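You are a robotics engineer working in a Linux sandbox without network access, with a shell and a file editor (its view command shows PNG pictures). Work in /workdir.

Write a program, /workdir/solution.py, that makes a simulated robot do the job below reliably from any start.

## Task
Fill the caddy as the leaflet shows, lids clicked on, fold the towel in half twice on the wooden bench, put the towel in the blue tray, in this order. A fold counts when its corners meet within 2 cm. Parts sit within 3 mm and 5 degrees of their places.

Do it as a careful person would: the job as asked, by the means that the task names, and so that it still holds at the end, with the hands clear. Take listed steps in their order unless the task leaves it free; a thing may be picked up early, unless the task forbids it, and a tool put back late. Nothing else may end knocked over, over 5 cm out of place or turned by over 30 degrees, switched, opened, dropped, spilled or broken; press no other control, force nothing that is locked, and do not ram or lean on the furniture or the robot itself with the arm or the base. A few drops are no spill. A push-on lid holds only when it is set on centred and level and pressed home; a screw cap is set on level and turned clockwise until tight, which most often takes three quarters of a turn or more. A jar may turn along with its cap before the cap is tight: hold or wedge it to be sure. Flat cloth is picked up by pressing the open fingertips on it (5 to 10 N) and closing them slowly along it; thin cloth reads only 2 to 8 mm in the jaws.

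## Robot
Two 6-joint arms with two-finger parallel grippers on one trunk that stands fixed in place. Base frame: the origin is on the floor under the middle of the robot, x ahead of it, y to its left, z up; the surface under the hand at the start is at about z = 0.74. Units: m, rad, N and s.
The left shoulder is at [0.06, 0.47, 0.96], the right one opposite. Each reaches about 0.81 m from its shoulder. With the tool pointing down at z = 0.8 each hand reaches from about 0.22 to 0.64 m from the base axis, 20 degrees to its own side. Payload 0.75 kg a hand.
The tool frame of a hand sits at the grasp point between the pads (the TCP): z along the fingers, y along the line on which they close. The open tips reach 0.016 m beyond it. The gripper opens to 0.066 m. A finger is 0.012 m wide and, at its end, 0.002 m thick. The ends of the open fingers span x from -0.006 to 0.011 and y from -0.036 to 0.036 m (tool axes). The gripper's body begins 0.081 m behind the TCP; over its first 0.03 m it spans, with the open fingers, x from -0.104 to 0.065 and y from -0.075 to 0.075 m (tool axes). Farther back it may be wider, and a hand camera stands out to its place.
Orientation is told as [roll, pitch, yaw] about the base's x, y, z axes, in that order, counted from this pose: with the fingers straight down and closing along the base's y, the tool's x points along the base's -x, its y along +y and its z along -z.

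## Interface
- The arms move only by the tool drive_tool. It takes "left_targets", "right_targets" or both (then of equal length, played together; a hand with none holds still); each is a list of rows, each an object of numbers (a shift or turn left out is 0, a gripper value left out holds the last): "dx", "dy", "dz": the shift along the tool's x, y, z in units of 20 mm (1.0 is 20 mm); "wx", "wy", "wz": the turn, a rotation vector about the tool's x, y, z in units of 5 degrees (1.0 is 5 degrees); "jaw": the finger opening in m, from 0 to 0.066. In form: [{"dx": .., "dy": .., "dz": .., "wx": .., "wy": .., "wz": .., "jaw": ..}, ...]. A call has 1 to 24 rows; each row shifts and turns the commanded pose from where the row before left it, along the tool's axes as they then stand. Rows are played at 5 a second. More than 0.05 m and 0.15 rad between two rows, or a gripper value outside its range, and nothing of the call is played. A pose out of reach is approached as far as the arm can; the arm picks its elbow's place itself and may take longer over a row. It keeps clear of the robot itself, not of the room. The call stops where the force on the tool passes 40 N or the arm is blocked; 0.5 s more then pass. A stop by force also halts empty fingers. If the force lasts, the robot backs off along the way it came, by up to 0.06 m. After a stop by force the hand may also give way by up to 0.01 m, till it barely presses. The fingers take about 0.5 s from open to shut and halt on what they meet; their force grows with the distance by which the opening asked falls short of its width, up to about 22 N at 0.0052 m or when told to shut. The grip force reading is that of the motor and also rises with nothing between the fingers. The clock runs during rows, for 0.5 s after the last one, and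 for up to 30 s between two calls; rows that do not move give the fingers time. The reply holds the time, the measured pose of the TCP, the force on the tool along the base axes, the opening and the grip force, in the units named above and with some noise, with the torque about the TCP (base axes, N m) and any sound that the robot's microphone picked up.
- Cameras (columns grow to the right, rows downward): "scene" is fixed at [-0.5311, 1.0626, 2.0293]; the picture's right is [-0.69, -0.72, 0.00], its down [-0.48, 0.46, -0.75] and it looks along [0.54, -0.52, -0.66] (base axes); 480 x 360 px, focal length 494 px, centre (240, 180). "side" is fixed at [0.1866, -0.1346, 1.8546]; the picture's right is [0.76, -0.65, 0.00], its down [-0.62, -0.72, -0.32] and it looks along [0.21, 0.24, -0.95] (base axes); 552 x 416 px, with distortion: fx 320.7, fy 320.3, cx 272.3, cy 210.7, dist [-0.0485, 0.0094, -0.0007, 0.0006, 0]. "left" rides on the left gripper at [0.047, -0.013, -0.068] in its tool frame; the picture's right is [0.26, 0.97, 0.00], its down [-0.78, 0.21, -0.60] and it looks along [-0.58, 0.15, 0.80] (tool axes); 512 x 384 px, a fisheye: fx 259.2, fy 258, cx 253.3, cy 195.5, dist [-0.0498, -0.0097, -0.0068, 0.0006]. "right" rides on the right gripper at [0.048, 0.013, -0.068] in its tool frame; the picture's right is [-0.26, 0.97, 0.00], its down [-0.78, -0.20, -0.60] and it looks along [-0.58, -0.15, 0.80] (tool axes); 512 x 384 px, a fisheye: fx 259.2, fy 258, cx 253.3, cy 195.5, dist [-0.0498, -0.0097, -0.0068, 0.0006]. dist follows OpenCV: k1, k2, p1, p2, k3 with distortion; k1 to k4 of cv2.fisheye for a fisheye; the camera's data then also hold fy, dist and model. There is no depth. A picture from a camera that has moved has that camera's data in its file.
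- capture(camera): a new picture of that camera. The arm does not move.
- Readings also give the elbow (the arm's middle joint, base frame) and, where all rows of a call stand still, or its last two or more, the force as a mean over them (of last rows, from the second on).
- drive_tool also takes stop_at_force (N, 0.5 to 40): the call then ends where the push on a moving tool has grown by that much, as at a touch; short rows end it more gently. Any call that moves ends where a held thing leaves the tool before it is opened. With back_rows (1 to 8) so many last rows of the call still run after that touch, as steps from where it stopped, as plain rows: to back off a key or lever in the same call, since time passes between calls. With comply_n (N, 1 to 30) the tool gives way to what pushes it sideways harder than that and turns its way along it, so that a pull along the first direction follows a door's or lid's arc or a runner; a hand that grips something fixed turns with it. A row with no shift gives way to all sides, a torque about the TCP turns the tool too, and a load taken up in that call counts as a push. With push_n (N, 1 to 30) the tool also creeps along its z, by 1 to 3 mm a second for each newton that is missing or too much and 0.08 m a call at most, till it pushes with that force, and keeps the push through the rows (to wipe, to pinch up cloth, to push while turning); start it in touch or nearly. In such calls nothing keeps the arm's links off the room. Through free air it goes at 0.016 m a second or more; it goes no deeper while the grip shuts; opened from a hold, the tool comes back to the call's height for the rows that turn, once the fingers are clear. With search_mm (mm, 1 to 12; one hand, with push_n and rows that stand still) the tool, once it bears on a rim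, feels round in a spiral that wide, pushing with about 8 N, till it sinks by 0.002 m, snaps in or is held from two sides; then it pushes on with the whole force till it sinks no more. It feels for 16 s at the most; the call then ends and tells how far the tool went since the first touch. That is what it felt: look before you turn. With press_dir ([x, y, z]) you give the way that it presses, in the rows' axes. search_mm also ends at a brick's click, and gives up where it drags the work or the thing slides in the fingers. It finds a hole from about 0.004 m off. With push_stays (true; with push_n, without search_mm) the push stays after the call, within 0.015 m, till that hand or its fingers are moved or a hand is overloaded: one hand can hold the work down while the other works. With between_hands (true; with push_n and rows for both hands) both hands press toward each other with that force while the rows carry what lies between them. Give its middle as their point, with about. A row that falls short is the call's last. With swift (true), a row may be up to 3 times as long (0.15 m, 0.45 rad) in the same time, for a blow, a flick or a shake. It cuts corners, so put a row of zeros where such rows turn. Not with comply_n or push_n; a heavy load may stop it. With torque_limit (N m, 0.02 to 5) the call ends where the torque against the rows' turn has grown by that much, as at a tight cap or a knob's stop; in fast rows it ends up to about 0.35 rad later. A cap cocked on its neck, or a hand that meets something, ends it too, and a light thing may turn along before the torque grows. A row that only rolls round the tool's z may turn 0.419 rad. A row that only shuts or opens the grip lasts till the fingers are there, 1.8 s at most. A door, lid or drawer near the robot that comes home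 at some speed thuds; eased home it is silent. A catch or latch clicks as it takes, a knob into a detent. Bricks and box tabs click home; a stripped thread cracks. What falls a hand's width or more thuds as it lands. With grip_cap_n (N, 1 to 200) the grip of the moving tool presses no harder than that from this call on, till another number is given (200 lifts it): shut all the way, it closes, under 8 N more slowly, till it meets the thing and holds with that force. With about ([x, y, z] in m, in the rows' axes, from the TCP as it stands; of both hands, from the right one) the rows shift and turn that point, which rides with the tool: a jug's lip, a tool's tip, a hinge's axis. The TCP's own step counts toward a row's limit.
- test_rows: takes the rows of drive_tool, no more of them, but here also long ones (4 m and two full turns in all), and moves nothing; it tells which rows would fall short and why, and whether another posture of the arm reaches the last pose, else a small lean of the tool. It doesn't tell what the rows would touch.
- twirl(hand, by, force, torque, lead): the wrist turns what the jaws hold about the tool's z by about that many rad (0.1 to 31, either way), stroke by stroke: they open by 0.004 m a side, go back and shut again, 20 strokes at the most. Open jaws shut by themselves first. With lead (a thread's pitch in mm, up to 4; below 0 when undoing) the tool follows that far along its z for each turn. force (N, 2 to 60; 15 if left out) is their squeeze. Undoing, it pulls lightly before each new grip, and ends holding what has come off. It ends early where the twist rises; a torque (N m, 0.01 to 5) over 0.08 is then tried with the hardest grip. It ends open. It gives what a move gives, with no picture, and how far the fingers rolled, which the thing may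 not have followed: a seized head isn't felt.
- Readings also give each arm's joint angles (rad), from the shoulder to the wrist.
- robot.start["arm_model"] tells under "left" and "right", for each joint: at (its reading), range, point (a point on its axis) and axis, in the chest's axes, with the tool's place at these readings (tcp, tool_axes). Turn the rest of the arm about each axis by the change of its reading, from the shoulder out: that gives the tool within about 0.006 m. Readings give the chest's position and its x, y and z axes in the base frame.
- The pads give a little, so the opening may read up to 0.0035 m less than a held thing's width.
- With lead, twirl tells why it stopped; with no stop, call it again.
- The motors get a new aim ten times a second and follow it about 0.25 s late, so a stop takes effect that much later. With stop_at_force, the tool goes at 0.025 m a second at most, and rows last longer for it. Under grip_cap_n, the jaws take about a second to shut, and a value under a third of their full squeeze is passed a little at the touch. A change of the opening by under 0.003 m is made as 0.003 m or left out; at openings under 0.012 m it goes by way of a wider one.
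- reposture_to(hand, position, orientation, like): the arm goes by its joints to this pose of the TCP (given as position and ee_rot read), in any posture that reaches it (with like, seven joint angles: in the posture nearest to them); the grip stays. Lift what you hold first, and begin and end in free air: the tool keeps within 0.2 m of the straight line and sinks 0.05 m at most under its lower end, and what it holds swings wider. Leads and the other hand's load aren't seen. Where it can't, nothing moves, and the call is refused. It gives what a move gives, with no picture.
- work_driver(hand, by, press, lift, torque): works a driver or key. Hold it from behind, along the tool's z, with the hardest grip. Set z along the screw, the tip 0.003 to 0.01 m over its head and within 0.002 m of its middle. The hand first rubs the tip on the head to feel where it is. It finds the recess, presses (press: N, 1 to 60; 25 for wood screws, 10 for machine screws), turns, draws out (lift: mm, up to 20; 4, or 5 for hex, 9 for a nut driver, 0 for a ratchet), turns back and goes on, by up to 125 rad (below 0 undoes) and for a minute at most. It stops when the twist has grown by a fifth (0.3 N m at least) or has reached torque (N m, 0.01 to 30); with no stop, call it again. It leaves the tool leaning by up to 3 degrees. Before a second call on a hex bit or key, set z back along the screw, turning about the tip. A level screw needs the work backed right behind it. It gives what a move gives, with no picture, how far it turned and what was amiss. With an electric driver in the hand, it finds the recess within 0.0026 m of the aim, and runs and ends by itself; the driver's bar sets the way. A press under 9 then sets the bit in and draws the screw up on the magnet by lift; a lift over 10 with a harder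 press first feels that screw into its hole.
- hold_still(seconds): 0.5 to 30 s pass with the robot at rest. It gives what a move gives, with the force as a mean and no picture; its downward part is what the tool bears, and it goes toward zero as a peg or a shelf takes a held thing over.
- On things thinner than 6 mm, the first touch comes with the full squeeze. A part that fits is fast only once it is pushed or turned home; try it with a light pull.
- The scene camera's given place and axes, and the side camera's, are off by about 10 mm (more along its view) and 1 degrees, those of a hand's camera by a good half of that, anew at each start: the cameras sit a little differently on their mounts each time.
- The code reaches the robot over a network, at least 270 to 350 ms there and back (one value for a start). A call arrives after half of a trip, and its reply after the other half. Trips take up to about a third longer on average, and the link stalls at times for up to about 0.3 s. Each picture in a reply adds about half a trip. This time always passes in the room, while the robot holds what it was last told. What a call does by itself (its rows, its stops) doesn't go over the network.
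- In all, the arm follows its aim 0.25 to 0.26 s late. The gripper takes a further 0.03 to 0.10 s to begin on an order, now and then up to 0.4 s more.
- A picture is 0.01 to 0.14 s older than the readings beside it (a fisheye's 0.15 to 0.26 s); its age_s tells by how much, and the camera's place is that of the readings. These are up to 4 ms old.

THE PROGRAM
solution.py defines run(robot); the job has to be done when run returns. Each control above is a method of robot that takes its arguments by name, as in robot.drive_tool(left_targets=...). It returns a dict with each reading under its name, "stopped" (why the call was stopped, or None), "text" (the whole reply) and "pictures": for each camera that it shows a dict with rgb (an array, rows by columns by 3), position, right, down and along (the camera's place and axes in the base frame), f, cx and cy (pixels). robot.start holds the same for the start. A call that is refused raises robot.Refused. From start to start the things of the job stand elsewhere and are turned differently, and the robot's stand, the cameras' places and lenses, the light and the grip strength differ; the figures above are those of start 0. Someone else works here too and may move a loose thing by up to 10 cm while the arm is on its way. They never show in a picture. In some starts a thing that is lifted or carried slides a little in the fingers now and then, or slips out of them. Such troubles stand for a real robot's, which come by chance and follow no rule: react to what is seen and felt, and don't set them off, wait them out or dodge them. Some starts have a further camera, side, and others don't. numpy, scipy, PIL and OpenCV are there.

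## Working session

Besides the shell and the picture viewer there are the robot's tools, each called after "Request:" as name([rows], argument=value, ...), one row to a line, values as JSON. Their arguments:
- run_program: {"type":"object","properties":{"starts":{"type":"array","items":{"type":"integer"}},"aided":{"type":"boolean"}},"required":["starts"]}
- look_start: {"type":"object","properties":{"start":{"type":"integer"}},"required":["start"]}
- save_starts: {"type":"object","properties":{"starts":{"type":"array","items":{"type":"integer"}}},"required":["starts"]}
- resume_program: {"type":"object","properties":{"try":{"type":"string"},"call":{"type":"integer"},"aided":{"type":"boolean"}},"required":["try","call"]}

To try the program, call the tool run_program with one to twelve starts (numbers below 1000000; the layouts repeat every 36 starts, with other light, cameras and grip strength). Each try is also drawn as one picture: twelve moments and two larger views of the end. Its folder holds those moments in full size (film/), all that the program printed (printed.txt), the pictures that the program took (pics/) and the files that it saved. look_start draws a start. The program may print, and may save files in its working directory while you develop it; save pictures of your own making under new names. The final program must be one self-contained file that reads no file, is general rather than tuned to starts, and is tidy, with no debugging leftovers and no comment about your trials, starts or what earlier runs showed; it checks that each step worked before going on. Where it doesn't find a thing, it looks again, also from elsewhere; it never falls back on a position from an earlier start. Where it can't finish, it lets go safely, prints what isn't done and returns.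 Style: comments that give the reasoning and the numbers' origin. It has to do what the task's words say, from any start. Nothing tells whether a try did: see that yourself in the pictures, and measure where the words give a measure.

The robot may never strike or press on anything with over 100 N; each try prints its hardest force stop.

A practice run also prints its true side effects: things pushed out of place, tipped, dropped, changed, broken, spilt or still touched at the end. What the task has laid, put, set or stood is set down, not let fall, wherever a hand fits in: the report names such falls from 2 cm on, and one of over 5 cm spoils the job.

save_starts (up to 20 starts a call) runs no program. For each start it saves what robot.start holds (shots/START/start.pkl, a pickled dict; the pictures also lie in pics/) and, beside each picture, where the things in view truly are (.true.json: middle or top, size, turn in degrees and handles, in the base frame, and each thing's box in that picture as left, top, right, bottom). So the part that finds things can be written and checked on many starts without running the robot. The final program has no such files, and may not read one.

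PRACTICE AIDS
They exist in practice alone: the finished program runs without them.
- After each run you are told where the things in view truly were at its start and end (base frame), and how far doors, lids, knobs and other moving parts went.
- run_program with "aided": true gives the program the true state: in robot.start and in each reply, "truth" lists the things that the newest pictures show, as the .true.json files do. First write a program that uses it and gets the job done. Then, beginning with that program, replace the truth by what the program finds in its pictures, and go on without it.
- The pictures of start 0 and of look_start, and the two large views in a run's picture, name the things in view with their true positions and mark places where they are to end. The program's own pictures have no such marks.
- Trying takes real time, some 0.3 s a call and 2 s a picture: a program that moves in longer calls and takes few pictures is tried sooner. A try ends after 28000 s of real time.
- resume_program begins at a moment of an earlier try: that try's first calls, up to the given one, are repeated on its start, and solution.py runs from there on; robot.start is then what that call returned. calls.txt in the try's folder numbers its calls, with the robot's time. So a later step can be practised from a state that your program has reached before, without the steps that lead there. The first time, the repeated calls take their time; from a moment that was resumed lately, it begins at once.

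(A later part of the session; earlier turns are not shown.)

Request:
run_program(starts=[175,176,177,178,179,180,181,182,183,184,185,186], aided=true)

```text
start 175: the program ran to its end; ended at 665 s after 474 calls; force stops 0; side effects: none; picture: runs/065_start175/film.png
truly, at the start (base frame, m): topping caddy middle [0.263, 0.376, 0.755], turned -95.0 degrees; syrup bottle middle [0.584, 0.521, 0.799], turned 75.0 degrees; oil bottle middle [0.377, 0.464, 0.799], turned 179.0 degrees; sugar shaker middle [0.473, 0.466, 0.772], turned 30.0 degrees; cocoa shaker middle [0.564, 0.316, 0.772], turned -162.0 degrees; bottle lid middle [0.586, 0.448, 0.757], turned -111.0 degrees; bottle lid middle [0.298, 0.492, 0.757], turned -167.0 degrees; shaker lid middle [0.439, 0.352, 0.747], turned 37.0 degrees; shaker lid middle [0.449, 0.566, 0.747], turned -106.0 degrees; towel middle [0.389, 0.047, 0.741], its own corners [[0.224, -0.187, 0.741], [0.542, -0.189, 0.741], [0.547, 0.272, 0.741], [0.23, 0.275, 0.743]], 100% lying open; wooden bench top [0.51, 0.05, 0.74], turned -90.0 degrees; blue tray top [0.365, -0.315, 0.745], turned -90.0 degrees; blue tray middle [0.365, -0.315, 0.755], turned -90.0 degrees; topping set leaflet middle [0.723, 0.117, 0.873], turned -90.0 degrees
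truly, at the end (base frame, m): topping caddy middle [0.265, 0.378, 0.755], turned -96.0 degrees; syrup bottle middle [0.299, 0.406, 0.807], turned 63.0 degrees; oil bottle middle [0.292, 0.345, 0.807], turned -156.0 degrees; sugar shaker middle [0.237, 0.413, 0.78], turned 44.0 degrees; cocoa shaker middle [0.231, 0.351, 0.78], turned -141.0 degrees; bottle lid middle [0.299, 0.406, 0.854], turned -114.0 degrees; bottle lid middle [0.292, 0.345, 0.854], turned -131.0 degrees; shaker lid middle [0.237, 0.413, 0.811], turned 67.0 degrees; shaker lid middle [0.231, 0.351, 0.811], turned -126.0 degrees; towel middle [0.378, 0.013, 0.745], its own corners [[0.459, 0.115, 0.75], [0.463, 0.113, 0.746], [0.461, 0.119, 0.742], [0.46, 0.112, 0.741]], 27% lying open; wooden bench top [0.51, 0.05, 0.74], turned -90.0 degrees; blue tray top [0.365, -0.315, 0.745], turned -90.0 degrees; blue tray middle [0.365, -0.315, 0.755], turned -90.0 degrees; topping set leaflet middle [0.723, 0.117, 0.873], turned -90.0 degrees

start 176: the program ran to its end; ended at 677 s after 430 calls; force stops 0; side effects: none; picture: runs/065_start176/film.png
truly, at the start (base frame, m): topping caddy middle [0.311, 0.373, 0.755], turned -95.0 degrees; syrup bottle middle [0.446, 0.565, 0.799], turned -163.0 degrees; oil bottle middle [0.513, 0.332, 0.799], turned 123.0 degrees; sugar shaker middle [0.475, 0.464, 0.772], turned -64.0 degrees; cocoa shaker middle [0.673, 0.308, 0.772], turned -139.0 degrees; bottle lid middle [0.584, 0.611, 0.757], turned 112.0 degrees; bottle lid middle [0.359, 0.524, 0.757], turned -80.0 degrees; shaker lid middle [0.594, 0.398, 0.747], turned -36.0 degrees; shaker lid middle [0.42, 0.377, 0.747], turned 96.0 degrees; towel middle [0.452,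 0.054, 0.741], its own corners [[0.286, -0.179, 0.741], [0.604, -0.183, 0.741], [0.611, 0.279, 0.741], [0.294, 0.282, 0.743]], 100% lying open; wooden bench top [0.56, 0.05, 0.74], turned -90.0 degrees; blue tray top [0.415, -0.315, 0.745], turned -90.0 degrees; blue tray middle [0.415, -0.315, 0.755], turned -90.0 degrees; topping set leaflet middle [0.784, 0.045, 0.873], turned -93.0 degrees
truly, at the end (base frame, m): topping caddy middle [0.31, 0.372, 0.755], turned -94.0 degrees; syrup bottle middle [0.342, 0.4, 0.807], turned 179.0 degrees; oil bottle middle [0.338, 0.338, 0.807], turned 165.0 degrees; sugar shaker middle [0.28, 0.404, 0.78], turned -67.0 degrees; cocoa shaker middle [0.276, 0.343, 0.78], turned -108.0 degrees; bottle lid middle [0.342, 0.4, 0.854], turned 94.0 degrees; bottle lid middle [0.338, 0.338, 0.854], turned -95.0 degrees; shaker lid middle [0.28, 0.404, 0.811], turned -33.0 degrees; shaker lid middle [0.276, 0.343, 0.811], turned -134.0 degrees; towel middle [0.402, -0.317, 0.752], its own corners [[0.515, -0.245, 0.746], [0.461, -0.212, 0.772], [0.475, -0.212, 0.76], [0.477, -0.212, 0.749]], 27% lying open; wooden bench top [0.56, 0.05, 0.74], turned -90.0 degrees; blue tray top [0.415, -0.315, 0.745], turned -90.0 degrees; blue tray middle [0.415, -0.315, 0.755], turned -90.0 degrees

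start 177: the program ran to its end; ended at 544 s after 325 calls; force stops 0; side effects: none; picture: runs/065_start177/film.png
truly, at the start (base frame, m): topping caddy middle [0.328, 0.375, 0.755], turned -96.0 degrees; syrup bottle middle [0.746, 0.447, 0.799], turned 85.0 degrees; oil bottle middle [0.448, 0.44, 0.799], turned -83.0 degrees; sugar shaker middle [0.362, 0.579, 0.772], turned -167.0 degrees; cocoa shaker middle [0.586, 0.346, 0.772], turned 28.0 degrees; bottle lid middle [0.609, 0.414, 0.757], turned -77.0 degrees; bottle lid middle [0.524, 0.576, 0.757], turned 178.0 degrees; shaker lid middle [0.46, 0.333, 0.747], turned -105.0 degrees; shaker lid middle [0.595, 0.483, 0.747], turned -65.0 degrees; towel middle [0.411, 0.057, 0.741], its own corners [[0.239, -0.172, 0.741], [0.556, -0.184, 0.741], [0.576, 0.277, 0.741], [0.259, 0.289, 0.743]], 100% lying open; wooden bench top [0.56, 0.05, 0.74], turned -90.0 degrees; blue tray top [0.415, -0.315, 0.745], turned -90.0 degrees; blue tray middle [0.415, -0.315, 0.755], turned -90.0 degrees; topping set leaflet middle [0.769, 0.012, 0.873], turned -95.0 degrees
truly, at the end (base frame, m): topping caddy middle [0.328, 0.376, 0.755], turned -96.0 degrees; syrup bottle middle [0.362, 0.405, 0.807], turned 20.0 degrees; oil bottle middle [0.355, 0.343, 0.807], turned -55.0 degrees; sugar shaker middle [0.3, 0.411, 0.78], turned 167.0 degrees; cocoa shaker middle [0.294, 0.349, 0.78], turned 65.0 degrees; bottle lid middle [0.355, 0.343, 0.854], turned -77.0 degrees; bottle lid middle [0.362, 0.405, 0.854], turned 159.0 degrees; shaker lid middle [0.3, 0.411, 0.811], turned -12.0 degrees; shaker lid middle [0.294, 0.349, 0.811], turned -72.0 degrees; towel middle [0.4, -0.323,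 0.751], its own corners [[0.477, -0.217, 0.753], [0.48, -0.217, 0.751], [0.479, -0.219, 0.747], [0.48, -0.228, 0.746]], 24% lying open; wooden bench top [0.56, 0.05, 0.74], turned -90.0 degrees; blue tray top [0.415, -0.315, 0.745], turned -90.0 degrees; blue tray middle [0.415, -0.315, 0.755], turned -90.0 degrees

start 178: the program ran to its end; ended at 792 s after 415 calls; force stops 0; side effects: none; picture: runs/065_start178/film.png
truly, at the start (base frame, m): topping caddy middle [0.395, 0.346, 0.755], turned 76.0 degrees; syrup bottle middle [0.476, 0.505, 0.799], turned -70.0 degrees; oil bottle middle [0.538, 0.354, 0.799], turned -31.0 degrees; sugar shaker middle [0.375, 0.506, 0.772], turned -129.0 degrees; cocoa shaker middle [0.64, 0.266, 0.772], turned -133.0 degrees; bottle lid middle [0.552, 0.496, 0.757], turned -105.0 degrees; bottle lid middle [0.656, 0.453, 0.757], turned 50.0 degrees; shaker lid middle [0.558, 0.268, 0.747], turned -76.0 degrees; shaker lid middle [0.731, 0.332, 0.747], turned -95.0 degrees; towel middle [0.502, 0.004, 0.741], its own corners [[0.336, -0.229, 0.741], [0.654, -0.233, 0.741], [0.661, 0.229, 0.741], [0.344, 0.232, 0.743]], 100% lying open; wooden bench top [0.61, 0.0, 0.74], turned -90.0 degrees; blue tray top [0.465, -0.365, 0.745], turned -90.0 degrees; blue tray middle [0.465, -0.365, 0.755], turned -90.0 degrees
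truly, at the end (base frame, m): topping caddy middle [0.394, 0.346, 0.755], turned 76.0 degrees; syrup bottle middle [0.356, 0.324, 0.807], turned 102.0 degrees; oil bottle middle [0.371, 0.383, 0.807], turned -179.0 degrees; sugar shaker middle [0.416, 0.309, 0.78], turned 63.0 degrees; cocoa shaker middle [0.43, 0.369, 0.78], turned 84.0 degrees; bottle lid middle [0.356, 0.324, 0.854], turned 71.0 degrees; bottle lid middle [0.371, 0.383, 0.854], turned -161.0 degrees; shaker lid middle [0.416, 0.309, 0.811], turned 123.0 degrees; shaker lid middle [0.43, 0.369, 0.811], turned 105.0 degrees; towel middle [0.422, -0.062, 0.745], its own corners [[0.501, 0.043, 0.745], [0.505, 0.032, 0.747], [0.504, 0.046, 0.742], [0.503, 0.04, 0.741]], 27% lying open; wooden bench top [0.61, 0.0, 0.74], turned -90.0 degrees; blue tray top [0.465, -0.365, 0.745], turned -90.0 degrees; blue tray middle [0.465, -0.365, 0.755], turned -90.0 degrees; topping set leaflet middle [0.788, 0.02, 0.873], turned -90.0 degrees

start 179: the program ran to its end; ended at 607 s after 351 calls; force stops 0; side effects: none; picture: runs/065_start179/film.png
truly, at the start (base frame, m): topping caddy middle [0.377, 0.371, 0.755], turned -88.0 degrees; syrup bottle middle [0.434, 0.493, 0.799], turned -73.0 degrees; oil bottle middle [0.496, 0.374, 0.799], turned -16.0 degrees; sugar shaker middle [0.621, 0.594, 0.772], turned -16.0 degrees; cocoa shaker middle [0.533, 0.518, 0.772], turned 65.0 degrees; bottle lid middle [0.592, 0.434, 0.757], turned -121.0 degrees; bottle lid middle [0.29, 0.5, 0.757], turned -63.0 degrees; shaker lid middle [0.685, 0.356, 0.747], turned -3.0 degrees; shaker lid middle [0.597, 0.356, 0.747], turned 164.0 degrees; towel middle [0.452, 0.054, 0.741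], its own corners [[0.286, -0.179, 0.741], [0.604, -0.183, 0.741], [0.611, 0.279, 0.741], [0.294, 0.282, 0.743]], 100% lying open; wooden bench top [0.56, 0.05, 0.74], turned -90.0 degrees; blue tray top [0.415, -0.315, 0.745], turned -90.0 degrees; blue tray middle [0.415, -0.315, 0.755], turned -90.0 degrees
truly, at the end (base frame, m): topping caddy middle [0.377, 0.371, 0.755], turned -88.0 degrees; syrup bottle middle [0.407, 0.404, 0.807], turned -74.0 degrees; oil bottle middle [0.408, 0.342, 0.807], turned -1.0 degrees; sugar shaker middle [0.345, 0.401, 0.78], turned -26.0 degrees; cocoa shaker middle [0.348, 0.34, 0.78], turned 92.0 degrees; bottle lid middle [0.408, 0.342, 0.854], turned -115.0 degrees; bottle lid middle [0.407, 0.404, 0.854], turned -28.0 degrees; shaker lid middle [0.348, 0.34, 0.811], turned 16.0 degrees; shaker lid middle [0.345, 0.401, 0.811], turned 179.0 degrees; towel middle [0.38, -0.007, 0.745], its own corners [[0.465, 0.094, 0.746], [0.459, 0.099, 0.745], [0.464, 0.098, 0.742], [0.463, 0.091, 0.741]], 27% lying open; wooden bench top [0.56, 0.05, 0.74], turned -90.0 degrees; blue tray top [0.415, -0.315, 0.745], turned -90.0 degrees; blue tray middle [0.415, -0.315, 0.755], turned -90.0 degrees

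start 180: the program ran to its end; ended at 569 s after 328 calls; force stops 0; side effects: none; picture: runs/065_start180/film.png
truly, at the start (base frame, m): topping caddy middle [0.378, 0.372, 0.755], turned -93.0 degrees; syrup bottle middle [0.579, 0.334, 0.799], turned -173.0 degrees; oil bottle middle [0.546, 0.628, 0.799], turned -78.0 degrees; sugar shaker middle [0.42, 0.554, 0.772], turned -99.0 degrees; cocoa shaker middle [0.645, 0.557, 0.772], turned 7.0 degrees; bottle lid middle [0.398, 0.484, 0.757], turned -155.0 degrees; bottle lid middle [0.355, 0.554, 0.757], turned 43.0 degrees; shaker lid middle [0.754, 0.345, 0.747], turned -170.0 degrees; shaker lid middle [0.609, 0.406, 0.747], turned -11.0 degrees; towel middle [0.452, 0.054, 0.741], its own corners [[0.286, -0.179, 0.741], [0.604, -0.183, 0.741], [0.611, 0.279, 0.741], [0.294, 0.282, 0.743]], 100% lying open; wooden bench top [0.56, 0.05, 0.74], turned -90.0 degrees; blue tray top [0.415, -0.315, 0.745], turned -90.0 degrees; blue tray middle [0.415, -0.315, 0.755], turned -90.0 degrees
truly, at the end (base frame, m): topping caddy middle [0.378, 0.372, 0.755], turned -93.0 degrees; syrup bottle middle [0.41, 0.403, 0.807], turned -163.0 degrees; oil bottle middle [0.406, 0.34, 0.807], turned -70.0 degrees; sugar shaker middle [0.348, 0.406, 0.78], turned -114.0 degrees; cocoa shaker middle [0.345, 0.344, 0.78], turned 26.0 degrees; bottle lid middle [0.406, 0.34, 0.854], turned -140.0 degrees; bottle lid middle [0.41, 0.403, 0.854], turned 44.0 degrees; shaker lid middle [0.345, 0.344, 0.811], turned 146.0 degrees; shaker lid middle [0.348, 0.406, 0.811], turned -8.0 degrees; towel middle [0.39, -0.322, 0.751], its own corners [[0.462, -0.213, 0.752], [0.466, -0.212, 0.751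], [0.46, -0.213, 0.747], [0.462, -0.221, 0.746]], 25% lying open; wooden bench top [0.56, 0.05, 0.74], turned -90.0 degrees; blue tray top [0.415, -0.315, 0.745], turned -90.0 degrees; blue tray middle [0.415, -0.315, 0.755], turned -90.0 degrees

start 181: the program ran to its end; ended at 539 s after 308 calls; force stops 0; side effects: none; picture: runs/065_start181/film.png
truly, at the start (base frame, m): topping caddy middle [0.336, 0.405, 0.755], turned -89.0 degrees; syrup bottle middle [0.757, 0.385, 0.799], turned -43.0 degrees; oil bottle middle [0.587, 0.401, 0.799], turned 126.0 degrees; sugar shaker middle [0.555, 0.505, 0.772], turned 92.0 degrees; cocoa shaker middle [0.484, 0.4, 0.772], turned -149.0 degrees; bottle lid middle [0.525, 0.315, 0.757], turned 18.0 degrees; bottle lid middle [0.649, 0.578, 0.757], turned 133.0 degrees; shaker lid middle [0.278, 0.556, 0.747], turned -27.0 degrees; shaker lid middle [0.446, 0.489, 0.747], turned 150.0 degrees; towel middle [0.452, 0.054, 0.741], its own corners [[0.286, -0.179, 0.741], [0.604, -0.183, 0.741], [0.611, 0.279, 0.741], [0.294, 0.282, 0.743]], 100% lying open; wooden bench top [0.56, 0.05, 0.74], turned -90.0 degrees; blue tray top [0.415, -0.315, 0.745], turned -90.0 degrees; blue tray middle [0.415, -0.315, 0.755], turned -90.0 degrees; topping set leaflet middle [0.749, 0.013, 0.873], turned -94.0 degrees
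truly, at the end (base frame, m): topping caddy middle [0.334, 0.405, 0.755], turned -89.0 degrees; syrup bottle middle [0.364, 0.437, 0.807], turned 15.0 degrees; oil bottle middle [0.365, 0.374, 0.807], turned 164.0 degrees; sugar shaker middle [0.303, 0.435, 0.78], turned 118.0 degrees; cocoa shaker middle [0.305, 0.372, 0.78], turned -110.0 degrees; bottle lid middle [0.364, 0.437, 0.854], turned 38.0 degrees; bottle lid middle [0.365, 0.374, 0.854], turned 124.0 degrees; shaker lid middle [0.305, 0.372, 0.811], turned 4.0 degrees; shaker lid middle [0.303, 0.435, 0.811], turned 159.0 degrees; towel middle [0.377, -0.324, 0.752], its own corners [[0.431, -0.215, 0.765], [0.427, -0.213, 0.767], [0.429, -0.212, 0.766], [0.43, -0.212, 0.756]], 24% lying open; wooden bench top [0.56, 0.05, 0.74], turned -90.0 degrees; blue tray top [0.415, -0.315, 0.745], turned -90.0 degrees; blue tray middle [0.415, -0.315, 0.755], turned -90.0 degrees

start 182: the program ran to its end; ended at 654 s after 369 calls; force stops 0; side effects: none; picture: runs/065_start182/film.png
truly, at the start (base frame, m): topping caddy middle [0.423, 0.366, 0.755], turned -88.0 degrees; syrup bottle middle [0.606, 0.498, 0.799], turned -50.0 degrees; oil bottle middle [0.54, 0.392, 0.799], turned 175.0 degrees; sugar shaker middle [0.693, 0.428, 0.772], turned 12.0 degrees; cocoa shaker middle [0.63, 0.382, 0.772], turned 100.0 degrees; bottle lid middle [0.324, 0.53, 0.757], turned -134.0 degrees; bottle lid middle [0.424, 0.567, 0.757], turned 80.0 degrees; shaker lid middle [0.526, 0.541, 0.747], turned 5.0 degrees; shaker lid middle [0.57, 0.312, 0.747], turned -76.0 degrees; towel middle [0.452, 0.054, 0.741], its own corners [[0.286, -0.179, 0.741], [0.604, -0.183, 0.741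], [0.611, 0.279, 0.741], [0.294, 0.282, 0.743]], 100% lying open; wooden bench top [0.56, 0.05, 0.74], turned -90.0 degrees; blue tray top [0.415, -0.315, 0.745], turned -90.0 degrees; blue tray middle [0.415, -0.315, 0.755], turned -90.0 degrees; topping set leaflet middle [0.761, 0.103, 0.873], turned -96.0 degrees
truly, at the end (base frame, m): topping caddy middle [0.423, 0.366, 0.755], turned -88.0 degrees; syrup bottle middle [0.452, 0.399, 0.807], turned -50.0 degrees; oil bottle middle [0.454, 0.337, 0.807], turned -114.0 degrees; sugar shaker middle [0.391, 0.397, 0.78], turned 18.0 degrees; cocoa shaker middle [0.393, 0.335, 0.78], turned 141.0 degrees; bottle lid middle [0.454, 0.337, 0.854], turned -115.0 degrees; bottle lid middle [0.452, 0.399, 0.854], turned 78.0 degrees; shaker lid middle [0.391, 0.397, 0.811], turned -2.0 degrees; shaker lid middle [0.393, 0.335, 0.811], turned -26.0 degrees; towel middle [0.377, -0.018, 0.745], its own corners [[0.462, 0.084, 0.746], [0.465, 0.082, 0.746], [0.461, 0.088, 0.742], [0.46, 0.08, 0.741]], 27% lying open; wooden bench top [0.56, 0.05, 0.74], turned -90.0 degrees; blue tray top [0.415, -0.315, 0.745], turned -90.0 degrees; blue tray middle [0.415, -0.315, 0.755], turned -90.0 degrees

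start 183: the program ran to its end; ended at 550 s after 389 calls; force stops 0; side effects: none; picture: runs/065_start183/film.png
truly, at the start (base frame, m): topping caddy middle [0.272, 0.323, 0.755], turned -91.0 degrees; syrup bottle middle [0.478, 0.332, 0.799], turned 111.0 degrees; oil bottle middle [0.569, 0.428, 0.799], turned 66.0 degrees; sugar shaker middle [0.389, 0.399, 0.772], turned 84.0 degrees; cocoa shaker middle [0.486, 0.532, 0.772], turned -131.0 degrees; bottle lid middle [0.453, 0.456, 0.757], turned 95.0 degrees; bottle lid middle [0.381, 0.471, 0.757], turned 12.0 degrees; shaker lid middle [0.383, 0.283, 0.747], turned -26.0 degrees; shaker lid middle [0.645, 0.349, 0.747], turned -134.0 degrees; towel middle [0.402, 0.004, 0.741], its own corners [[0.236, -0.229, 0.741], [0.554, -0.233, 0.741], [0.561, 0.229, 0.741], [0.244, 0.232, 0.743]], 100% lying open; wooden bench top [0.51, 0.0, 0.74], turned -90.0 degrees; blue tray top [0.365, -0.365, 0.745], turned -90.0 degrees; blue tray middle [0.365, -0.365, 0.755], turned -90.0 degrees
truly, at the end (base frame, m): topping caddy middle [0.272, 0.324, 0.755], turned -92.0 degrees; syrup bottle middle [0.303, 0.355, 0.807], turned 127.0 degrees; oil bottle middle [0.301, 0.293, 0.807], turned 101.0 degrees; sugar shaker middle [0.241, 0.357, 0.78], turned 96.0 degrees; cocoa shaker middle [0.239, 0.295, 0.78], turned -119.0 degrees; bottle lid middle [0.303, 0.355, 0.854], turned 98.0 degrees; bottle lid middle [0.301, 0.293, 0.854], turned 30.0 degrees; shaker lid middle [0.239, 0.295, 0.811], turned 102.0 degrees; shaker lid middle [0.241, 0.357, 0.811], turned -124.0 degrees; towel middle [0.359, -0.055, 0.746], its own corners [[0.407, 0.07, 0.746], [0.412, 0.062, 0.747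], [0.449, 0.045, 0.742], [0.449, 0.039, 0.741]], 29% lying open; wooden bench top [0.51, 0.0, 0.74], turned -90.0 degrees; blue tray top [0.365, -0.365, 0.745], turned -90.0 degrees; blue tray middle [0.365, -0.365, 0.755], turned -90.0 degrees

start 184: the program ran to its end; ended at 573 s after 342 calls; force stops 0; side effects: none; picture: runs/065_start184/film.png
truly, at the start (base frame, m): topping caddy middle [0.308, 0.408, 0.755], turned -85.0 degrees; syrup bottle middle [0.539, 0.469, 0.799], turned 88.0 degrees; oil bottle middle [0.344, 0.546, 0.799], turned 67.0 degrees; sugar shaker middle [0.419, 0.569, 0.772], turned -48.0 degrees; cocoa shaker middle [0.753, 0.49, 0.772], turned -7.0 degrees; bottle lid middle [0.438, 0.406, 0.757], turned -171.0 degrees; bottle lid middle [0.62, 0.515, 0.757], turned -66.0 degrees; shaker lid middle [0.527, 0.317, 0.747], turned -124.0 degrees; shaker lid middle [0.595, 0.349, 0.747], turned 77.0 degrees; towel middle [0.41, 0.055, 0.741], its own corners [[0.234, -0.171, 0.741], [0.551, -0.188, 0.741], [0.579, 0.272, 0.741], [0.262, 0.29, 0.743]], 100% lying open; wooden bench top [0.56, 0.05, 0.74], turned -90.0 degrees; blue tray top [0.415, -0.315, 0.745], turned -90.0 degrees; blue tray middle [0.415, -0.315, 0.755], turned -90.0 degrees
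truly, at the end (base frame, m): topping caddy middle [0.308, 0.408, 0.755], turned -85.0 degrees; syrup bottle middle [0.335, 0.442, 0.807], turned 94.0 degrees; oil bottle middle [0.341, 0.38, 0.807], turned 87.0 degrees; sugar shaker middle [0.273, 0.437, 0.78], turned -28.0 degrees; cocoa shaker middle [0.28, 0.376, 0.78], turned 34.0 degrees; bottle lid middle [0.341, 0.38, 0.854], turned 143.0 degrees; bottle lid middle [0.335, 0.442, 0.854], turned -66.0 degrees; shaker lid middle [0.28, 0.376, 0.811], turned -101.0 degrees; shaker lid middle [0.273, 0.437, 0.811], turned 95.0 degrees; towel middle [0.378, -0.329, 0.752], its own corners [[0.444, -0.225, 0.755], [0.444, -0.222, 0.754], [0.439, -0.212, 0.756], [0.441, -0.215, 0.746]], 25% lying open; wooden bench top [0.56, 0.05, 0.74], turned -90.0 degrees; blue tray top [0.415, -0.315, 0.745], turned -90.0 degrees; blue tray middle [0.415, -0.315, 0.755], turned -90.0 degrees

start 185: the program ran to its end; ended at 704 s after 396 calls; force stops 0; side effects: none; picture: runs/065_start185/film.png
truly, at the start (base frame, m): topping caddy middle [0.326, 0.36, 0.755], turned -92.0 degrees; syrup bottle middle [0.797, 0.372, 0.799], turned -175.0 degrees; oil bottle middle [0.639, 0.44, 0.799], turned 38.0 degrees; sugar shaker middle [0.671, 0.339, 0.772], turned 57.0 degrees; cocoa shaker middle [0.341, 0.502, 0.772], turned 148.0 degrees; bottle lid middle [0.447, 0.574, 0.757], turned -73.0 degrees; bottle lid middle [0.656, 0.53, 0.757], turned 168.0 degrees; shaker lid middle [0.504, 0.312, 0.747], turned 3.0 degrees; shaker lid middle [0.553, 0.389, 0.747], turned 26.0 degrees; towel middle [0.402, 0.053, 0.741], its own corners [[0.232, -0.177, 0.741], [0.55, -0.186, 0.741], [0.565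, 0.275, 0.741], [0.248, 0.284, 0.743]], 100% lying open; wooden bench top [0.56, 0.05, 0.74], turned -90.0 degrees; blue tray top [0.415, -0.315, 0.745], turned -90.0 degrees; blue tray middle [0.415, -0.315, 0.755], turned -90.0 degrees
truly, at the end (base frame, m): topping caddy middle [0.328, 0.361, 0.755], turned -93.0 degrees; syrup bottle middle [0.361, 0.391, 0.807], turned 126.0 degrees; oil bottle middle [0.358, 0.33, 0.807], turned 68.0 degrees; sugar shaker middle [0.299, 0.394, 0.78], turned 69.0 degrees; cocoa shaker middle [0.296, 0.332, 0.78], turned -180.0 degrees; bottle lid middle [0.358, 0.33, 0.854], turned -90.0 degrees; bottle lid middle [0.361, 0.391, 0.854], turned 161.0 degrees; shaker lid middle [0.296, 0.332, 0.811], turned 19.0 degrees; shaker lid middle [0.299, 0.394, 0.811], turned 33.0 degrees; towel middle [0.394, -0.333, 0.753], its own corners [[0.464, -0.23, 0.75], [0.457, -0.228, 0.749], [0.467, -0.228, 0.748], [0.469, -0.238, 0.746]], 23% lying open; wooden bench top [0.56, 0.05, 0.74], turned -90.0 degrees; blue tray top [0.415, -0.315, 0.745], turned -90.0 degrees; blue tray middle [0.415, -0.315, 0.755], turned -90.0 degrees

start 186: the program ran to its end; ended at 597 s after 346 calls; force stops 0; side effects: none; picture: runs/065_start186/film.png
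truly, at the start (base frame, m): topping caddy middle [0.337, 0.37, 0.755], turned -92.0 degrees; syrup bottle middle [0.439, 0.573, 0.799], turned 39.0 degrees; oil bottle middle [0.773, 0.398, 0.799], turned -78.0 degrees; sugar shaker middle [0.636, 0.378, 0.772], turned 166.0 degrees; cocoa shaker middle [0.462, 0.465, 0.772], turned -72.0 degrees; bottle lid middle [0.442, 0.341, 0.757], turned 148.0 degrees; bottle lid middle [0.468, 0.402, 0.757], turned -90.0 degrees; shaker lid middle [0.526, 0.35, 0.747], turned -95.0 degrees; shaker lid middle [0.64, 0.475, 0.747], turned -62.0 degrees; towel middle [0.452, 0.054, 0.741], its own corners [[0.286, -0.179, 0.741], [0.604, -0.183, 0.741], [0.611, 0.279, 0.741], [0.294, 0.282, 0.743]], 100% lying open; wooden bench top [0.56, 0.05, 0.74], turned -90.0 degrees; blue tray top [0.415, -0.315, 0.745], turned -90.0 degrees; blue tray middle [0.415, -0.315, 0.755], turned -90.0 degrees
truly, at the end (base frame, m): topping caddy middle [0.337, 0.37, 0.755], turned -92.0 degrees; syrup bottle middle [0.368, 0.401, 0.807], turned 21.0 degrees; oil bottle middle [0.367, 0.339, 0.807], turned -95.0 degrees; sugar shaker middle [0.307, 0.403, 0.78], turned 173.0 degrees; cocoa shaker middle [0.304, 0.341, 0.78], turned -42.0 degrees; bottle lid middle [0.367, 0.339, 0.854], turned -73.0 degrees; bottle lid middle [0.368, 0.401, 0.854], turned -132.0 degrees; shaker lid middle [0.307, 0.403, 0.811], turned -82.0 degrees; shaker lid middle [0.304, 0.341, 0.811], turned -63.0 degrees; towel middle [0.392, -0.325, 0.752], its own corners [[0.461, -0.215, 0.757], [0.456, -0.212, 0.757], [0.458, -0.216, 0.747], [0.458, -0.227, 0.746]], 24% lying open; wooden bench top [0.56, 0.05, 0.74], turned -90.0 degrees; blue tray top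 [0.415, -0.315, 0.745], turned -90.0 degrees; blue tray middle [0.415, -0.315, 0.755], turned -90.0 degrees
```

```bash
cd /workdir; python dev/pk.py 065 v; grep -H "ASTRAY\|LOST\|Stopped\|Done\|CAUGHT\|not seen\|Traceback" runs/065*/out.txt | cut -c1-200
```

```text
175 f1 11,7 1,7 st 460,90 0,0 -1,0 0,0 0,0 len  |p4 47,-54 |p5 21,-18 |fold 2 -2,5 2,1 1,7 S=10 top 26
     static [-3. 3.] bearing -3.1 | (array([-4., 2.]), array([-3., 5.])) [ 0. -2.] | (array([-2., -2.]), array([-5., 2.])) [ 4. -1.] | outer [ 1. -1.] True
176 f1 -6,6 -1,3 st 456,82 0,0 0,0 0,0 0,0 len  |p4 42,-53 |p5 18,-26 |fold 2 -1,7 -13,10 -1,5 S=17 top 32 |in tray 38,-33 -16,0 -2,0 S=68 top 51 j1.6
     static [3. 4.] bearing -3.6 | False [0. 0.] | (array([ 9., -3.]), array([-1., -7.])) [1. 7.] | outer [ 1. -0.] True
177 f1 15,9 1,9 st 458,91 0,0 0,0 0,0 0,0 len  |p4 54,-53 |p5 27,-18 |fold 2 -3,10 0,9 0,9 S=13 top 29 |in tray -3,11 0,11 -1,9 S=13 top 49 j2.2
     static [-4. 7.] bearing 0.0 | (array([-6., 3.]), array([2., 0.])) [ 0. -0.] | (array([-5., 1.]), array([-2., 0.])) [2. 1.] | outer [-1. 0.] True
178 f1 12,6 1,6 st 504,31 0,0 -1,0 0,0 0,0 len  |p4 44,-56 |p5 16,-20 |fold 2 -2,6 2,-7 2,6 S=14 top 38
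     static [9. 5.] bearing -2.6 | (array([11., 5.]), array([-2., 4.])) [ 0. -1.] | (array([13., 4.]), array([-7., 4.])) [ 6. -1.] | outer [0. 1.] True
179 f1 14,7 2,7 st 464,88 0,0 0,0 0,0 0,0 len  |p4 51,-60 |p5 28,-34 |fold 2 4,4 -3,9 2,7 S=10 top 35
     static [-1. 3.] bearing -3.6 | False [0. 0.] | (array([ 0., -1.]), array([ 3., -13.])) [-3. 10.] | outer [ 3. -1.] True
180 f1 12,7 0,7 st 464,86 0,0 0,0 0,0 0,0 len  |p4 57,-70 |p5 32,-38 |fold 2 0,10 4,8 0,8 S=11 top 34 |in tray 0,8 4,9 -2,8 S=11 top 41 j3.4
     static [-3. 4.] bearing -3.6 | False [0. 0.] | (array([-5., 1.]), array([ 5., -16.])) [-4. 12.] | outer [ 4. -1.] True
181 f1 11,7 1,7 st 466,92 0,0 0,0 0,0 0,0 len  |p4 60,-74 |p5 37,-39 |fold 2 1,8 2,5 1,7 S=10 top 35 |in tray 1,-3 -3,-1 -1,0 S=11 top 52 j1.7
     static [5. 0.] bearing -3.1 | (array([-14., 6.]), array([-6., -9.])) [0. 3.] | (array([ 4., -4.]), array([ 11., -17.])) [-10. 12.] | outer [ 1. -1.] True
182 f1 14,7 1,8 st 460,92 0,0 0,0 0,0 0,0 len  |p4 59,-74 |p5 36,-36 |fold 2 1,6 4,2 0,8 S=8 top 39
     static [-1. 3.] bearing 0.0 | False [0. 0.] | (array([-3., 0.]), array([ 6., -14.])) [-5. 9.] | outer [ 3. -1.] True
183 f1 10,5 1,6 st 450,42 0,0 0,0 0,0 len  |p4 54,-56 |p5 26,-21
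     static [1. 4.] bearing -1.0 | (array([-7., 9.]), array([-5., 7.])) [ 0. -2.] | (array([3., 3.]), array([-1., 2.])) [ 1. -4.] | outer [-1. 0.] True
184 f1 15,7 0,7 st 466,94 0,0 0,0 0,0 0,0 len  |p4 60,-70 |p5 34,-38 |fold 2 3,5 5,2 -1,7 S=9 top 34 |in tray 3,-10 3,-7 -2,3 S=14 top 57 j2.3
     static [1. 2.] bearing -1.0 | False [0. 0.] | (array([-1., -1.]), array([ 5., -16.])) [-4. 12.] | outer [ 5. -1.] True
185 f1 22,2 0,9 st 464,80 -1,0 -1,0 -1,0 -1,0 len  |p4 41,-57 |p5 18,-22 |fold 2 -5,10 -11,12 -1,10 S=17 top 37 |in tray -5,8 -12,10 -2,10 S=16 top 48 ![28] STOPPED stopped in row 4 (left hand): the held thing le ![53] STOPPED stopped in row 5 (left hand): the held thing le j3.1
     static [-3. 5.] bearing -4.2 | (array([ 0., -2.]), array([-2., -4.])) [0. 1.] | (array([ 5., -4.]), array([-1., -6.])) [1. 7.] | outer [0. 0.] True
186 f1 21,7 2,10 st 466,77 0,0 -2,1 -1,1 0,1 len  |p4 46,-36 |p5 21,-10 |fold 2 -2,13 -1,18 2,10 S=19 top 34 |in tray 3,12 -2,15 0,11 S=19 top 44 j3.2
     static [-0. 4.] bearing -4.7 | False [0. 0.] | (array([-0., -0.]), array([-6., 12.])) [ 6. -7.] | outer [-2. 6.] True
runs/065_start175/out.txt:Stopped, as the folded towel cannot be picked up. Not done: putting the towel in the tray.
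runs/065_start176/out.txt:CAUGHT
runs/065_start176/out.txt:Done: the caddy is filled and the folded towel lies in the tray.
runs/065_start177/out.txt:Done: the caddy is filled and the folded towel lies in the tray.
runs/065_start178/out.txt:CAUGHT
runs/065_start178/out.txt:Stopped, as the folded towel cannot be picked up. Not done: putting the towel in the tray.
runs/065_start179/out.txt:Stopped, as the folded towel cannot be picked up. Not done: putting the towel in the tray.
runs/065_start180/out.txt:CAUGHT
runs/065_start180/out.txt:Done: the caddy is filled and the folded towel lies in the tray.
runs/065_start181/out.txt:Done: the caddy is filled and the folded towel lies in the tray.
runs/065_start182/out.txt:ASTRAY the bottle lid has moved
runs/065_start182/out.txt:Stopped, as the folded towel cannot be picked up. Not done: putting the towel in the tray.
runs/065_start183/out.txt:Stopped, as the tray is nowhere to be seen. Not done: putting the towel in the tray.
runs/065_start184/out.txt:Done: the caddy is filled and the folded towel lies in the tray.
runs/065_start185/out.txt:[28] t=61.0 LOST l p=[0.795  0.3661 0.9327] e=[0. 0. 0.] eR=[0. 0. 0.] F=[17.  -2.5  0.5] jaw=0.0
runs/065_start185/out.txt:ASTRAY the syrup bottle slipped out of the fingers
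runs/065_start185/out.txt:[53] t=116.6 LOST l p=[0.7923 0.3637 0.9561] e=[0. 0. 0.] eR=[0. 0. 0.] F=[10.  -1.6  1.5] jaw=0.0
runs/065_start185/out.txt:ASTRAY the syrup bottle slipped out of the fingers
runs/065_start185/out.txt:Done: the caddy is filled and the folded towel lies in the tray.
runs/065_start186/out.txt:CAUGHT
runs/065_start186/out.txt:CAUGHT
runs/065_start186/out.txt:Done: the caddy is filled and the folded towel lies in the tray.
```

```bash
cd /workdir; for s in 175 178 179 182 176 177; do echo == $s; sed -n '/fold 2/,$p' runs/065_start$s/out.txt | cut -c1-230; done; echo == 183; sed -n '/drawn/,$p' runs/065_start183/out.txt | cut -c1-230
```

```text
== 175
[409] fold 2 corners [[457, 91, 749], [461, 87, 746], [460, 93, 742], [459, 86, 741]] top 0.766 open 0.27 d01 6 d23 7 d03 9 d12 7 
scoop room 0.060 30 -0.0004999999999999792
[416] t=557.0 touch r p=[ 0.3688 -0.1316  0.7626] e=[ 1.2 -0.2 -0.6] eR=[-0.3 -0.2 -0.1] F=[ 1.8  1.2 -4. ] jaw=0.0356
[418] t=565.8 shut r p=[ 0.3708 -0.12    0.7545] e=[ 2.2 -1.1  0.3] eR=[-0.1 -0.3 -0.6] F=[-2.  -3.1  7.3] jaw=0.0
pinched [0.0]
scoop room 0.066 30 0.0025000000000000235
[433] t=589.6 touch r p=[ 0.3688 -0.1287  0.7622] e=[ 1.  -0.3 -0.9] eR=[-0.3  0.  -0.6] F=[ 0.8  0.9 -0.4] jaw=0.0356
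[435] t=593.6 shut r p=[ 0.3713 -0.1147  0.7543] e=[ 2.2 -2.7  0.2] eR=[-0.2 -0.1 -0.3] F=[-4.1 -5.7  7.5] jaw=0.0
pinched [0.0]
scoop room 0.071 30 0.0015000000000000226
[450] t=617.5 touch r p=[ 0.3705 -0.1234  0.7623] e=[-0.8 -0.8 -0.5] eR=[-0.2  0.1  0.2] F=[-4.6 -3.9  7.8] jaw=0.0356
[452] t=621.5 shut r p=[ 0.3737 -0.104   0.7541] e=[ 0.7 -2.7  0.3] eR=[-0.3  0.3 -0.6] F=[-4.5 -6.7  9.4] jaw=0.0
pinched [0.0]
scoop room 0.073 30 0.0025000000000000235
[467] t=645.4 touch r p=[ 0.3679 -0.1221  0.7626] e=[-0.5 -0.7 -0.4] eR=[-0.   0.3 -0.3] F=[-0.2  1.4  0.6] jaw=0.0352
[469] t=654.2 shut r p=[ 0.3714 -0.0962  0.7543] e=[ 0.8 -2.2  0.3] eR=[ 0.1  0.1 -0.9] F=[-2.7 -4.8  6.9] jaw=0.0
pinched [0.0]
Stopped, as the folded towel cannot be picked up. Not done: putting the towel in the tray.
== 178
[350] fold 2 corners [[500, 34, 744], [504, 21, 747], [504, 34, 742], [502, 28, 741]] top 0.778 open 0.27 d01 13 d23 6 d03 7 d12 13 
scoop room 0.052 30 -0.0004999999999999792
[357] t=672.9 touch r p=[ 0.4195 -0.1921  0.7668] e=[ 0.8 -0.8  1.4] eR=[ 0.1 -0.2 -0.1] F=[ 6.8  2.9 -1.4] jaw=0.0357
[359] t=681.8 shut r p=[ 0.4225 -0.1818  0.7584] e=[ 3.3 -2.8  2. ] eR=[ 0.3 -0.2 -0.6] F=[-4.2 -4.3  9. ] jaw=0.0
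pinched [0.0]
scoop room 0.051 30 0.0025000000000000235
[374] t=707.4 touch r p=[ 0.4192 -0.1954  0.7667] e=[ 0.6 -2.1  1.3] eR=[ 0.2  0.3 -0.8] F=[ 5.5  2.4 -1.3] jaw=0.0357
[376] t=716.3 shut r p=[ 0.4218 -0.1801  0.7583] e=[ 2.5 -3.2  1.9] eR=[ 0.2 -0.  -1. ] F=[-4.4 -3.8  8.5] jaw=0.0
pinched [0.0]
scoop room 0.050 30 0.0025000000000000235
[391] t=741.9 touch r p=[ 0.4183 -0.1928  0.7669] e=[-0.4 -0.4  1.3] eR=[ 0.2  0.1 -0.1] F=[ 5.2  3.  -2.5] jaw=0.0356
[393] t=746.1 shut r p=[ 0.4194 -0.1744  0.7585] e=[-0.3 -3.4  1.9] eR=[ 0.2  0.2 -0.2] F=[-5.7 -5.   7.9] jaw=0.0
pinched [0.0]
scoop room 0.047 30 0.0035000000000000244
[408] t=771.0 touch r p=[ 0.4182 -0.1966  0.7668] e=[-0.3 -0.2  1.1] eR=[0.3 0.1 0.2] F=[ 2.4  2.2 -2.3] jaw=0.0354
[410] t=779.9 shut r p=[ 0.4216 -0.1704  0.7584] e=[ 1.9 -1.4  1.7] eR=[ 0.4 -0.5  0.2] F=[-3.7 -5.   9.5] jaw=0.0
pinched [0.0]
Stopped, as the folded towel cannot be picked up. Not done: putting the towel in the tray.
== 179
[286] fold 2 corners [[467, 89, 745], [460, 94, 745], [465, 92, 742], [463, 85, 741]] top 0.775 open 0.27 d01 8 d23 7 d03 6 d12 6 
scoop room 0.066 30 0.004500000000000025
[293] t=488.3 touch r p=[ 0.3647 -0.1313  0.7653] e=[-1.2 -0.4  1.2] eR=[-0.   0.1  0.1] F=[ 3.4  3.6 -2.2] jaw=0.036
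[295] t=497.2 shut r p=[ 0.3685 -0.1202  0.7568] e=[ 1.1 -1.6  1.7] eR=[-0.1 -0.  -0.2] F=[-3.4 -5.6  8.4] jaw=0.0
pinched [0.0]
scoop room 0.064 30 0.006500000000000027
[310] t=521.6 touch r p=[ 0.3695 -0.1357  0.7652] e=[ 0.9 -0.5  0.7] eR=[-0.3 -0.1 -0.5] F=[ 5.2  3.8 -4.4] jaw=0.0357
[312] t=530.5 shut r p=[ 0.3717 -0.1209  0.7568] e=[ 1.7 -2.1  1.3] eR=[-0.1 -0.3 -0.4] F=[-4.1 -5.1  7.5] jaw=0.0
pinched [0.0]
scoop room 0.067 30 0.006500000000000027
[327] t=554.5 touch r p=[ 0.3674 -0.1328  0.765 ] e=[-1.5 -0.6  0.7] eR=[-0.4 -0.1  0.5] F=[ 2.9  1.9 -2.4] jaw=0.0357
[329] t=563.4 shut r p=[ 0.3716 -0.1119  0.7569] e=[ 0.8 -1.   1.6] eR=[-0.2 -0.2 -0.1] F=[-3.5 -6.4  7.3] jaw=0.0
pinched [0.0]
scoop room 0.071 30 0.006500000000000027
[344] t=587.5 touch r p=[ 0.3692 -0.1279  0.765 ] e=[-0.   0.3  0.7] eR=[ 0.2 -0.2 -0.2] F=[ 5.7  4.2 -4.6] jaw=0.0357
[346] t=596.3 shut r p=[ 0.3733 -0.102   0.7575] e=[ 1.7 -1.1  2.2] eR=[ 0.3 -0.6 -0.2] F=[-4.  -4.7  6.1] jaw=0.0
pinched [0.0]
Stopped, as the folded towel cannot be picked up. Not done: putting the towel in the tray.
== 182
[304] fold 2 corners [[460, 95, 746], [463, 91, 746], [459, 97, 742], [459, 89, 741]] top 0.779 open 0.27 d01 5 d23 8 d03 7 d12 8 
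scoop room 0.063 30 0.005500000000000026
[311] t=550.7 touch r p=[ 0.3737 -0.1342  0.7646] e=[-1.7 -1.7  0.7] eR=[-0.2  0.4 -0.1] F=[ 4.9  3.2 -2.9] jaw=0.0357
[313] t=554.9 shut r p=[ 0.3768 -0.1222  0.7566] e=[ 1.2 -2.1  1.7] eR=[-0.1  0.1 -0.7] F=[-4.8 -5.8  6.7] jaw=0.0
pinched [0.0]
scoop room 0.056 30 0.00950000000000003
[328] t=579.9 touch r p=[ 0.3679 -0.1451  0.7645] e=[-0.7 -0.9  0.6] eR=[-0.1 -0.2 -0.3] F=[ 2.8  1.4 -1.3] jaw=0.0357
[330] t=584.0 shut r p=[ 0.3703 -0.1297  0.7565] e=[ 0.9 -1.9  1.6] eR=[-0.  -0.4 -0.5] F=[-4.2 -5.7  7.7] jaw=0.0
pinched [0.0]
scoop room 0.047 30 0.00950000000000003
[345] t=609.2 touch r p=[ 0.366  -0.1534  0.764 ] e=[-2.2 -0.2  0.1] eR=[-0.   0.3  0.5] F=[ 1.3  1.2 -0.5] jaw=0.0352
[347] t=613.4 shut r p=[ 0.3706 -0.1334  0.7562] e=[ 1.3 -1.6  1.3] eR=[-0.1  0.  -0. ] F=[-4.  -5.9  8.6] jaw=0.0
pinched [0.0]
scoop room 0.057 30 0.008500000000000028
[362] t=638.3 touch r p=[ 0.3679 -0.1422  0.7646] e=[-0.8 -0.   0.6] eR=[-0.1  0.2  0.1] F=[ 4.1  1.5 -2.3] jaw=0.036
[364] t=642.4 shut r p=[ 0.3711 -0.1169  0.7565] e=[ 0.9 -2.1  1.5] eR=[-0.   0.1 -0.3] F=[-3.9 -6.2  9.8] jaw=0.0
pinched [0.0]
Stopped, as the folded towel cannot be picked up. Not done: putting the towel in the tray.
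== 176
[360] fold 2 corners [[456, 87, 746], [444, 90, 746], [456, 85, 742], [457, 80, 741]] top 0.772 open 0.26 d01 12 d23 5 d03 8 d12 13 
scoop room 0.062 30 0.006500000000000027
[367] t=554.5 touch r p=[ 0.3628 -0.1375  0.7621] e=[ 1.  -0.1  0.2] eR=[ 0.1 -0.3 -0.3] F=[-6.5 -4.7  8. ] jaw=0.0355
[369] t=563.4 shut r p=[ 0.3662 -0.1264  0.7544] e=[ 2.9 -1.3  1.5] eR=[-0.  -0.3 -0.8] F=[-3.5 -6.   8.3] jaw=0.0008
pinched [0.0008]
scoop room 0.072 30 0.00950000000000003
[384] t=588.1 touch r p=[ 0.3626 -0.132   0.762 ] e=[0.2 0.5 0.2] eR=[ 0.2 -0.2 -0.2] F=[-6.7 -5.8  8. ] jaw=0.0355
[386] t=597.0 shut r p=[ 0.3673 -0.1168  0.7539] e=[ 3.  -0.6  1.1] eR=[ 0.1 -0.4 -0.8] F=[-4.5 -5.5  9.7] jaw=0.0
pinched [0.0]
scoop room 0.078 30 0.00950000000000003
[401] t=622.2 touch r p=[ 0.3658 -0.1235  0.762 ] e=[-0.7 -0.7  0.5] eR=[-0.1  0.   0.3] F=[-6.2 -7.3  9. ] jaw=0.0359
[403] t=626.3 shut r p=[ 0.3708 -0.1044  0.754 ] e=[ 2.4 -2.9  1.5] eR=[ 0.3 -0.1 -0.5] F=[-4.4 -5.8  7.6] jaw=0.0
pinched [0.0]
scoop room 0.090 30 0.00950000000000003
[418] t=651.2 touch r p=[ 0.3711 -0.1115  0.7618] e=[ 0.8 -0.3  0. ] eR=[ 0.2 -0.1 -0.1] F=[-5.4 -5.1  6.9] jaw=0.0359
[420] t=655.2 shut r p=[ 0.3754 -0.0862  0.7533] e=[ 3.4 -2.4  0.5] eR=[ 0.4 -0.2 -0.4] F=[-4.4 -5.7  5.1] jaw=0.0016
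pinched [0.0016]
four jaw 0.0016
[424] across corners [[515, -243, 746], [461, -211, 775], [476, -212, 765], [478, -212, 755]] top 0.802 open 0.27 d01 69 d23 10 d03 49 d12 18 
[430] in tray corners [[515, -245, 746], [461, -212, 772], [475, -212, 760], [477, -212, 749]] top 0.791 open 0.27 d01 68 d23 11 d03 50 d12 18 
in tray 0.9004347826086956 0.002655721873491067
Done: the caddy is filled and the folded towel lies in the tray.
== 177
[306] fold 2 corners [[455, 97, 748], [458, 96, 747], [458, 96, 742], [458, 87, 741]] top 0.769 open 0.26 d01 3 d23 9 d03 12 d12 5 
scoop room 0.056 30 -0.00149999999999998
[313] t=518.7 touch r p=[ 0.3804 -0.1304  0.7659] e=[ 0.7  0.7 -0.7] eR=[ 0.2 -0.4  0. ] F=[ 4.7  2.9 -3.6] jaw=0.0356
[315] t=522.7 shut r p=[ 0.3833 -0.118   0.7625] e=[3.3 0.8 4.9] eR=[ 0.8 -0.4 -0.5] F=[-5.  -6.7 10.7] jaw=0.0032
pinched [0.0022]
four jaw 0.0022
[319] across corners [[477, -217, 753], [480, -217, 751], [479, -218, 747], [480, -227, 746]] top 0.796 open 0.25 d01 3 d23 9 d03 12 d12 4 
[325] in tray corners [[477, -217, 753], [480, -217, 751], [479, -219, 747], [480, -228, 746]] top 0.789 open 0.24 d01 3 d23 9 d03 13 d12 4 
in tray 0.8634782608695653 0.0
Done: the caddy is filled and the folded towel lies in the tray.
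== 183
[361] drawn corners [[364, -321, 746], [372, -313, 746], [450, 45, 742], [450, 39, 741]] top 0.865 open 0.41 d01 11 d23 6 d03 370 d12 366 
seen static [1. 4.] bearing -1.0
[370] p4 corners [[503, -9, 744], [503, -20, 743], [450, 45, 742], [449, 39, 741]] top 0.796 open 0.31 d01 11 d23 6 d03 72 d12 83 
seen (array([-7.,  9.]), array([-5.,  7.])) [ 0. -2.]
[373] p5 corners [[474, 26, 744], [476, 16, 743], [450, 45, 742], [449, 39, 741]] top 0.786 open 0.28 d01 10 d23 6 d03 28 d12 38 
seen (array([3., 3.]), array([-1.,  2.])) [ 1. -4.]
[376] p6 corners [[446, 47, 747], [450, 38, 747], [450, 45, 742], [449, 39, 741]] top 0.78 open 0.26 d01 9 d23 6 d03 10 d12 8 
[376] t=528.9  r p=[0.3084 0.0128 0.782 ] e=[ 0.1 -0.8 -0.5] eR=[ 0.2  0.1 -0. ] F=[ 3.9 10.8 -4.8] jaw=0.002
[378] p7 corners [[446, 47, 748], [450, 38, 747], [450, 45, 742], [449, 39, 741]] top 0.773 open 0.26 d01 9 d23 6 d03 11 d12 8 
[378] t=531.0  r p=[0.3079 0.0128 0.7707] e=[-0.4 -0.8  1.2] eR=[-0.2 -0.2  0.3] F=[ -3.5 -10.9   2.7] jaw=0.002
seen outer [-1.  0.] True
Stopped, as the tray is nowhere to be seen. Not done: putting the towel in the tray.
```

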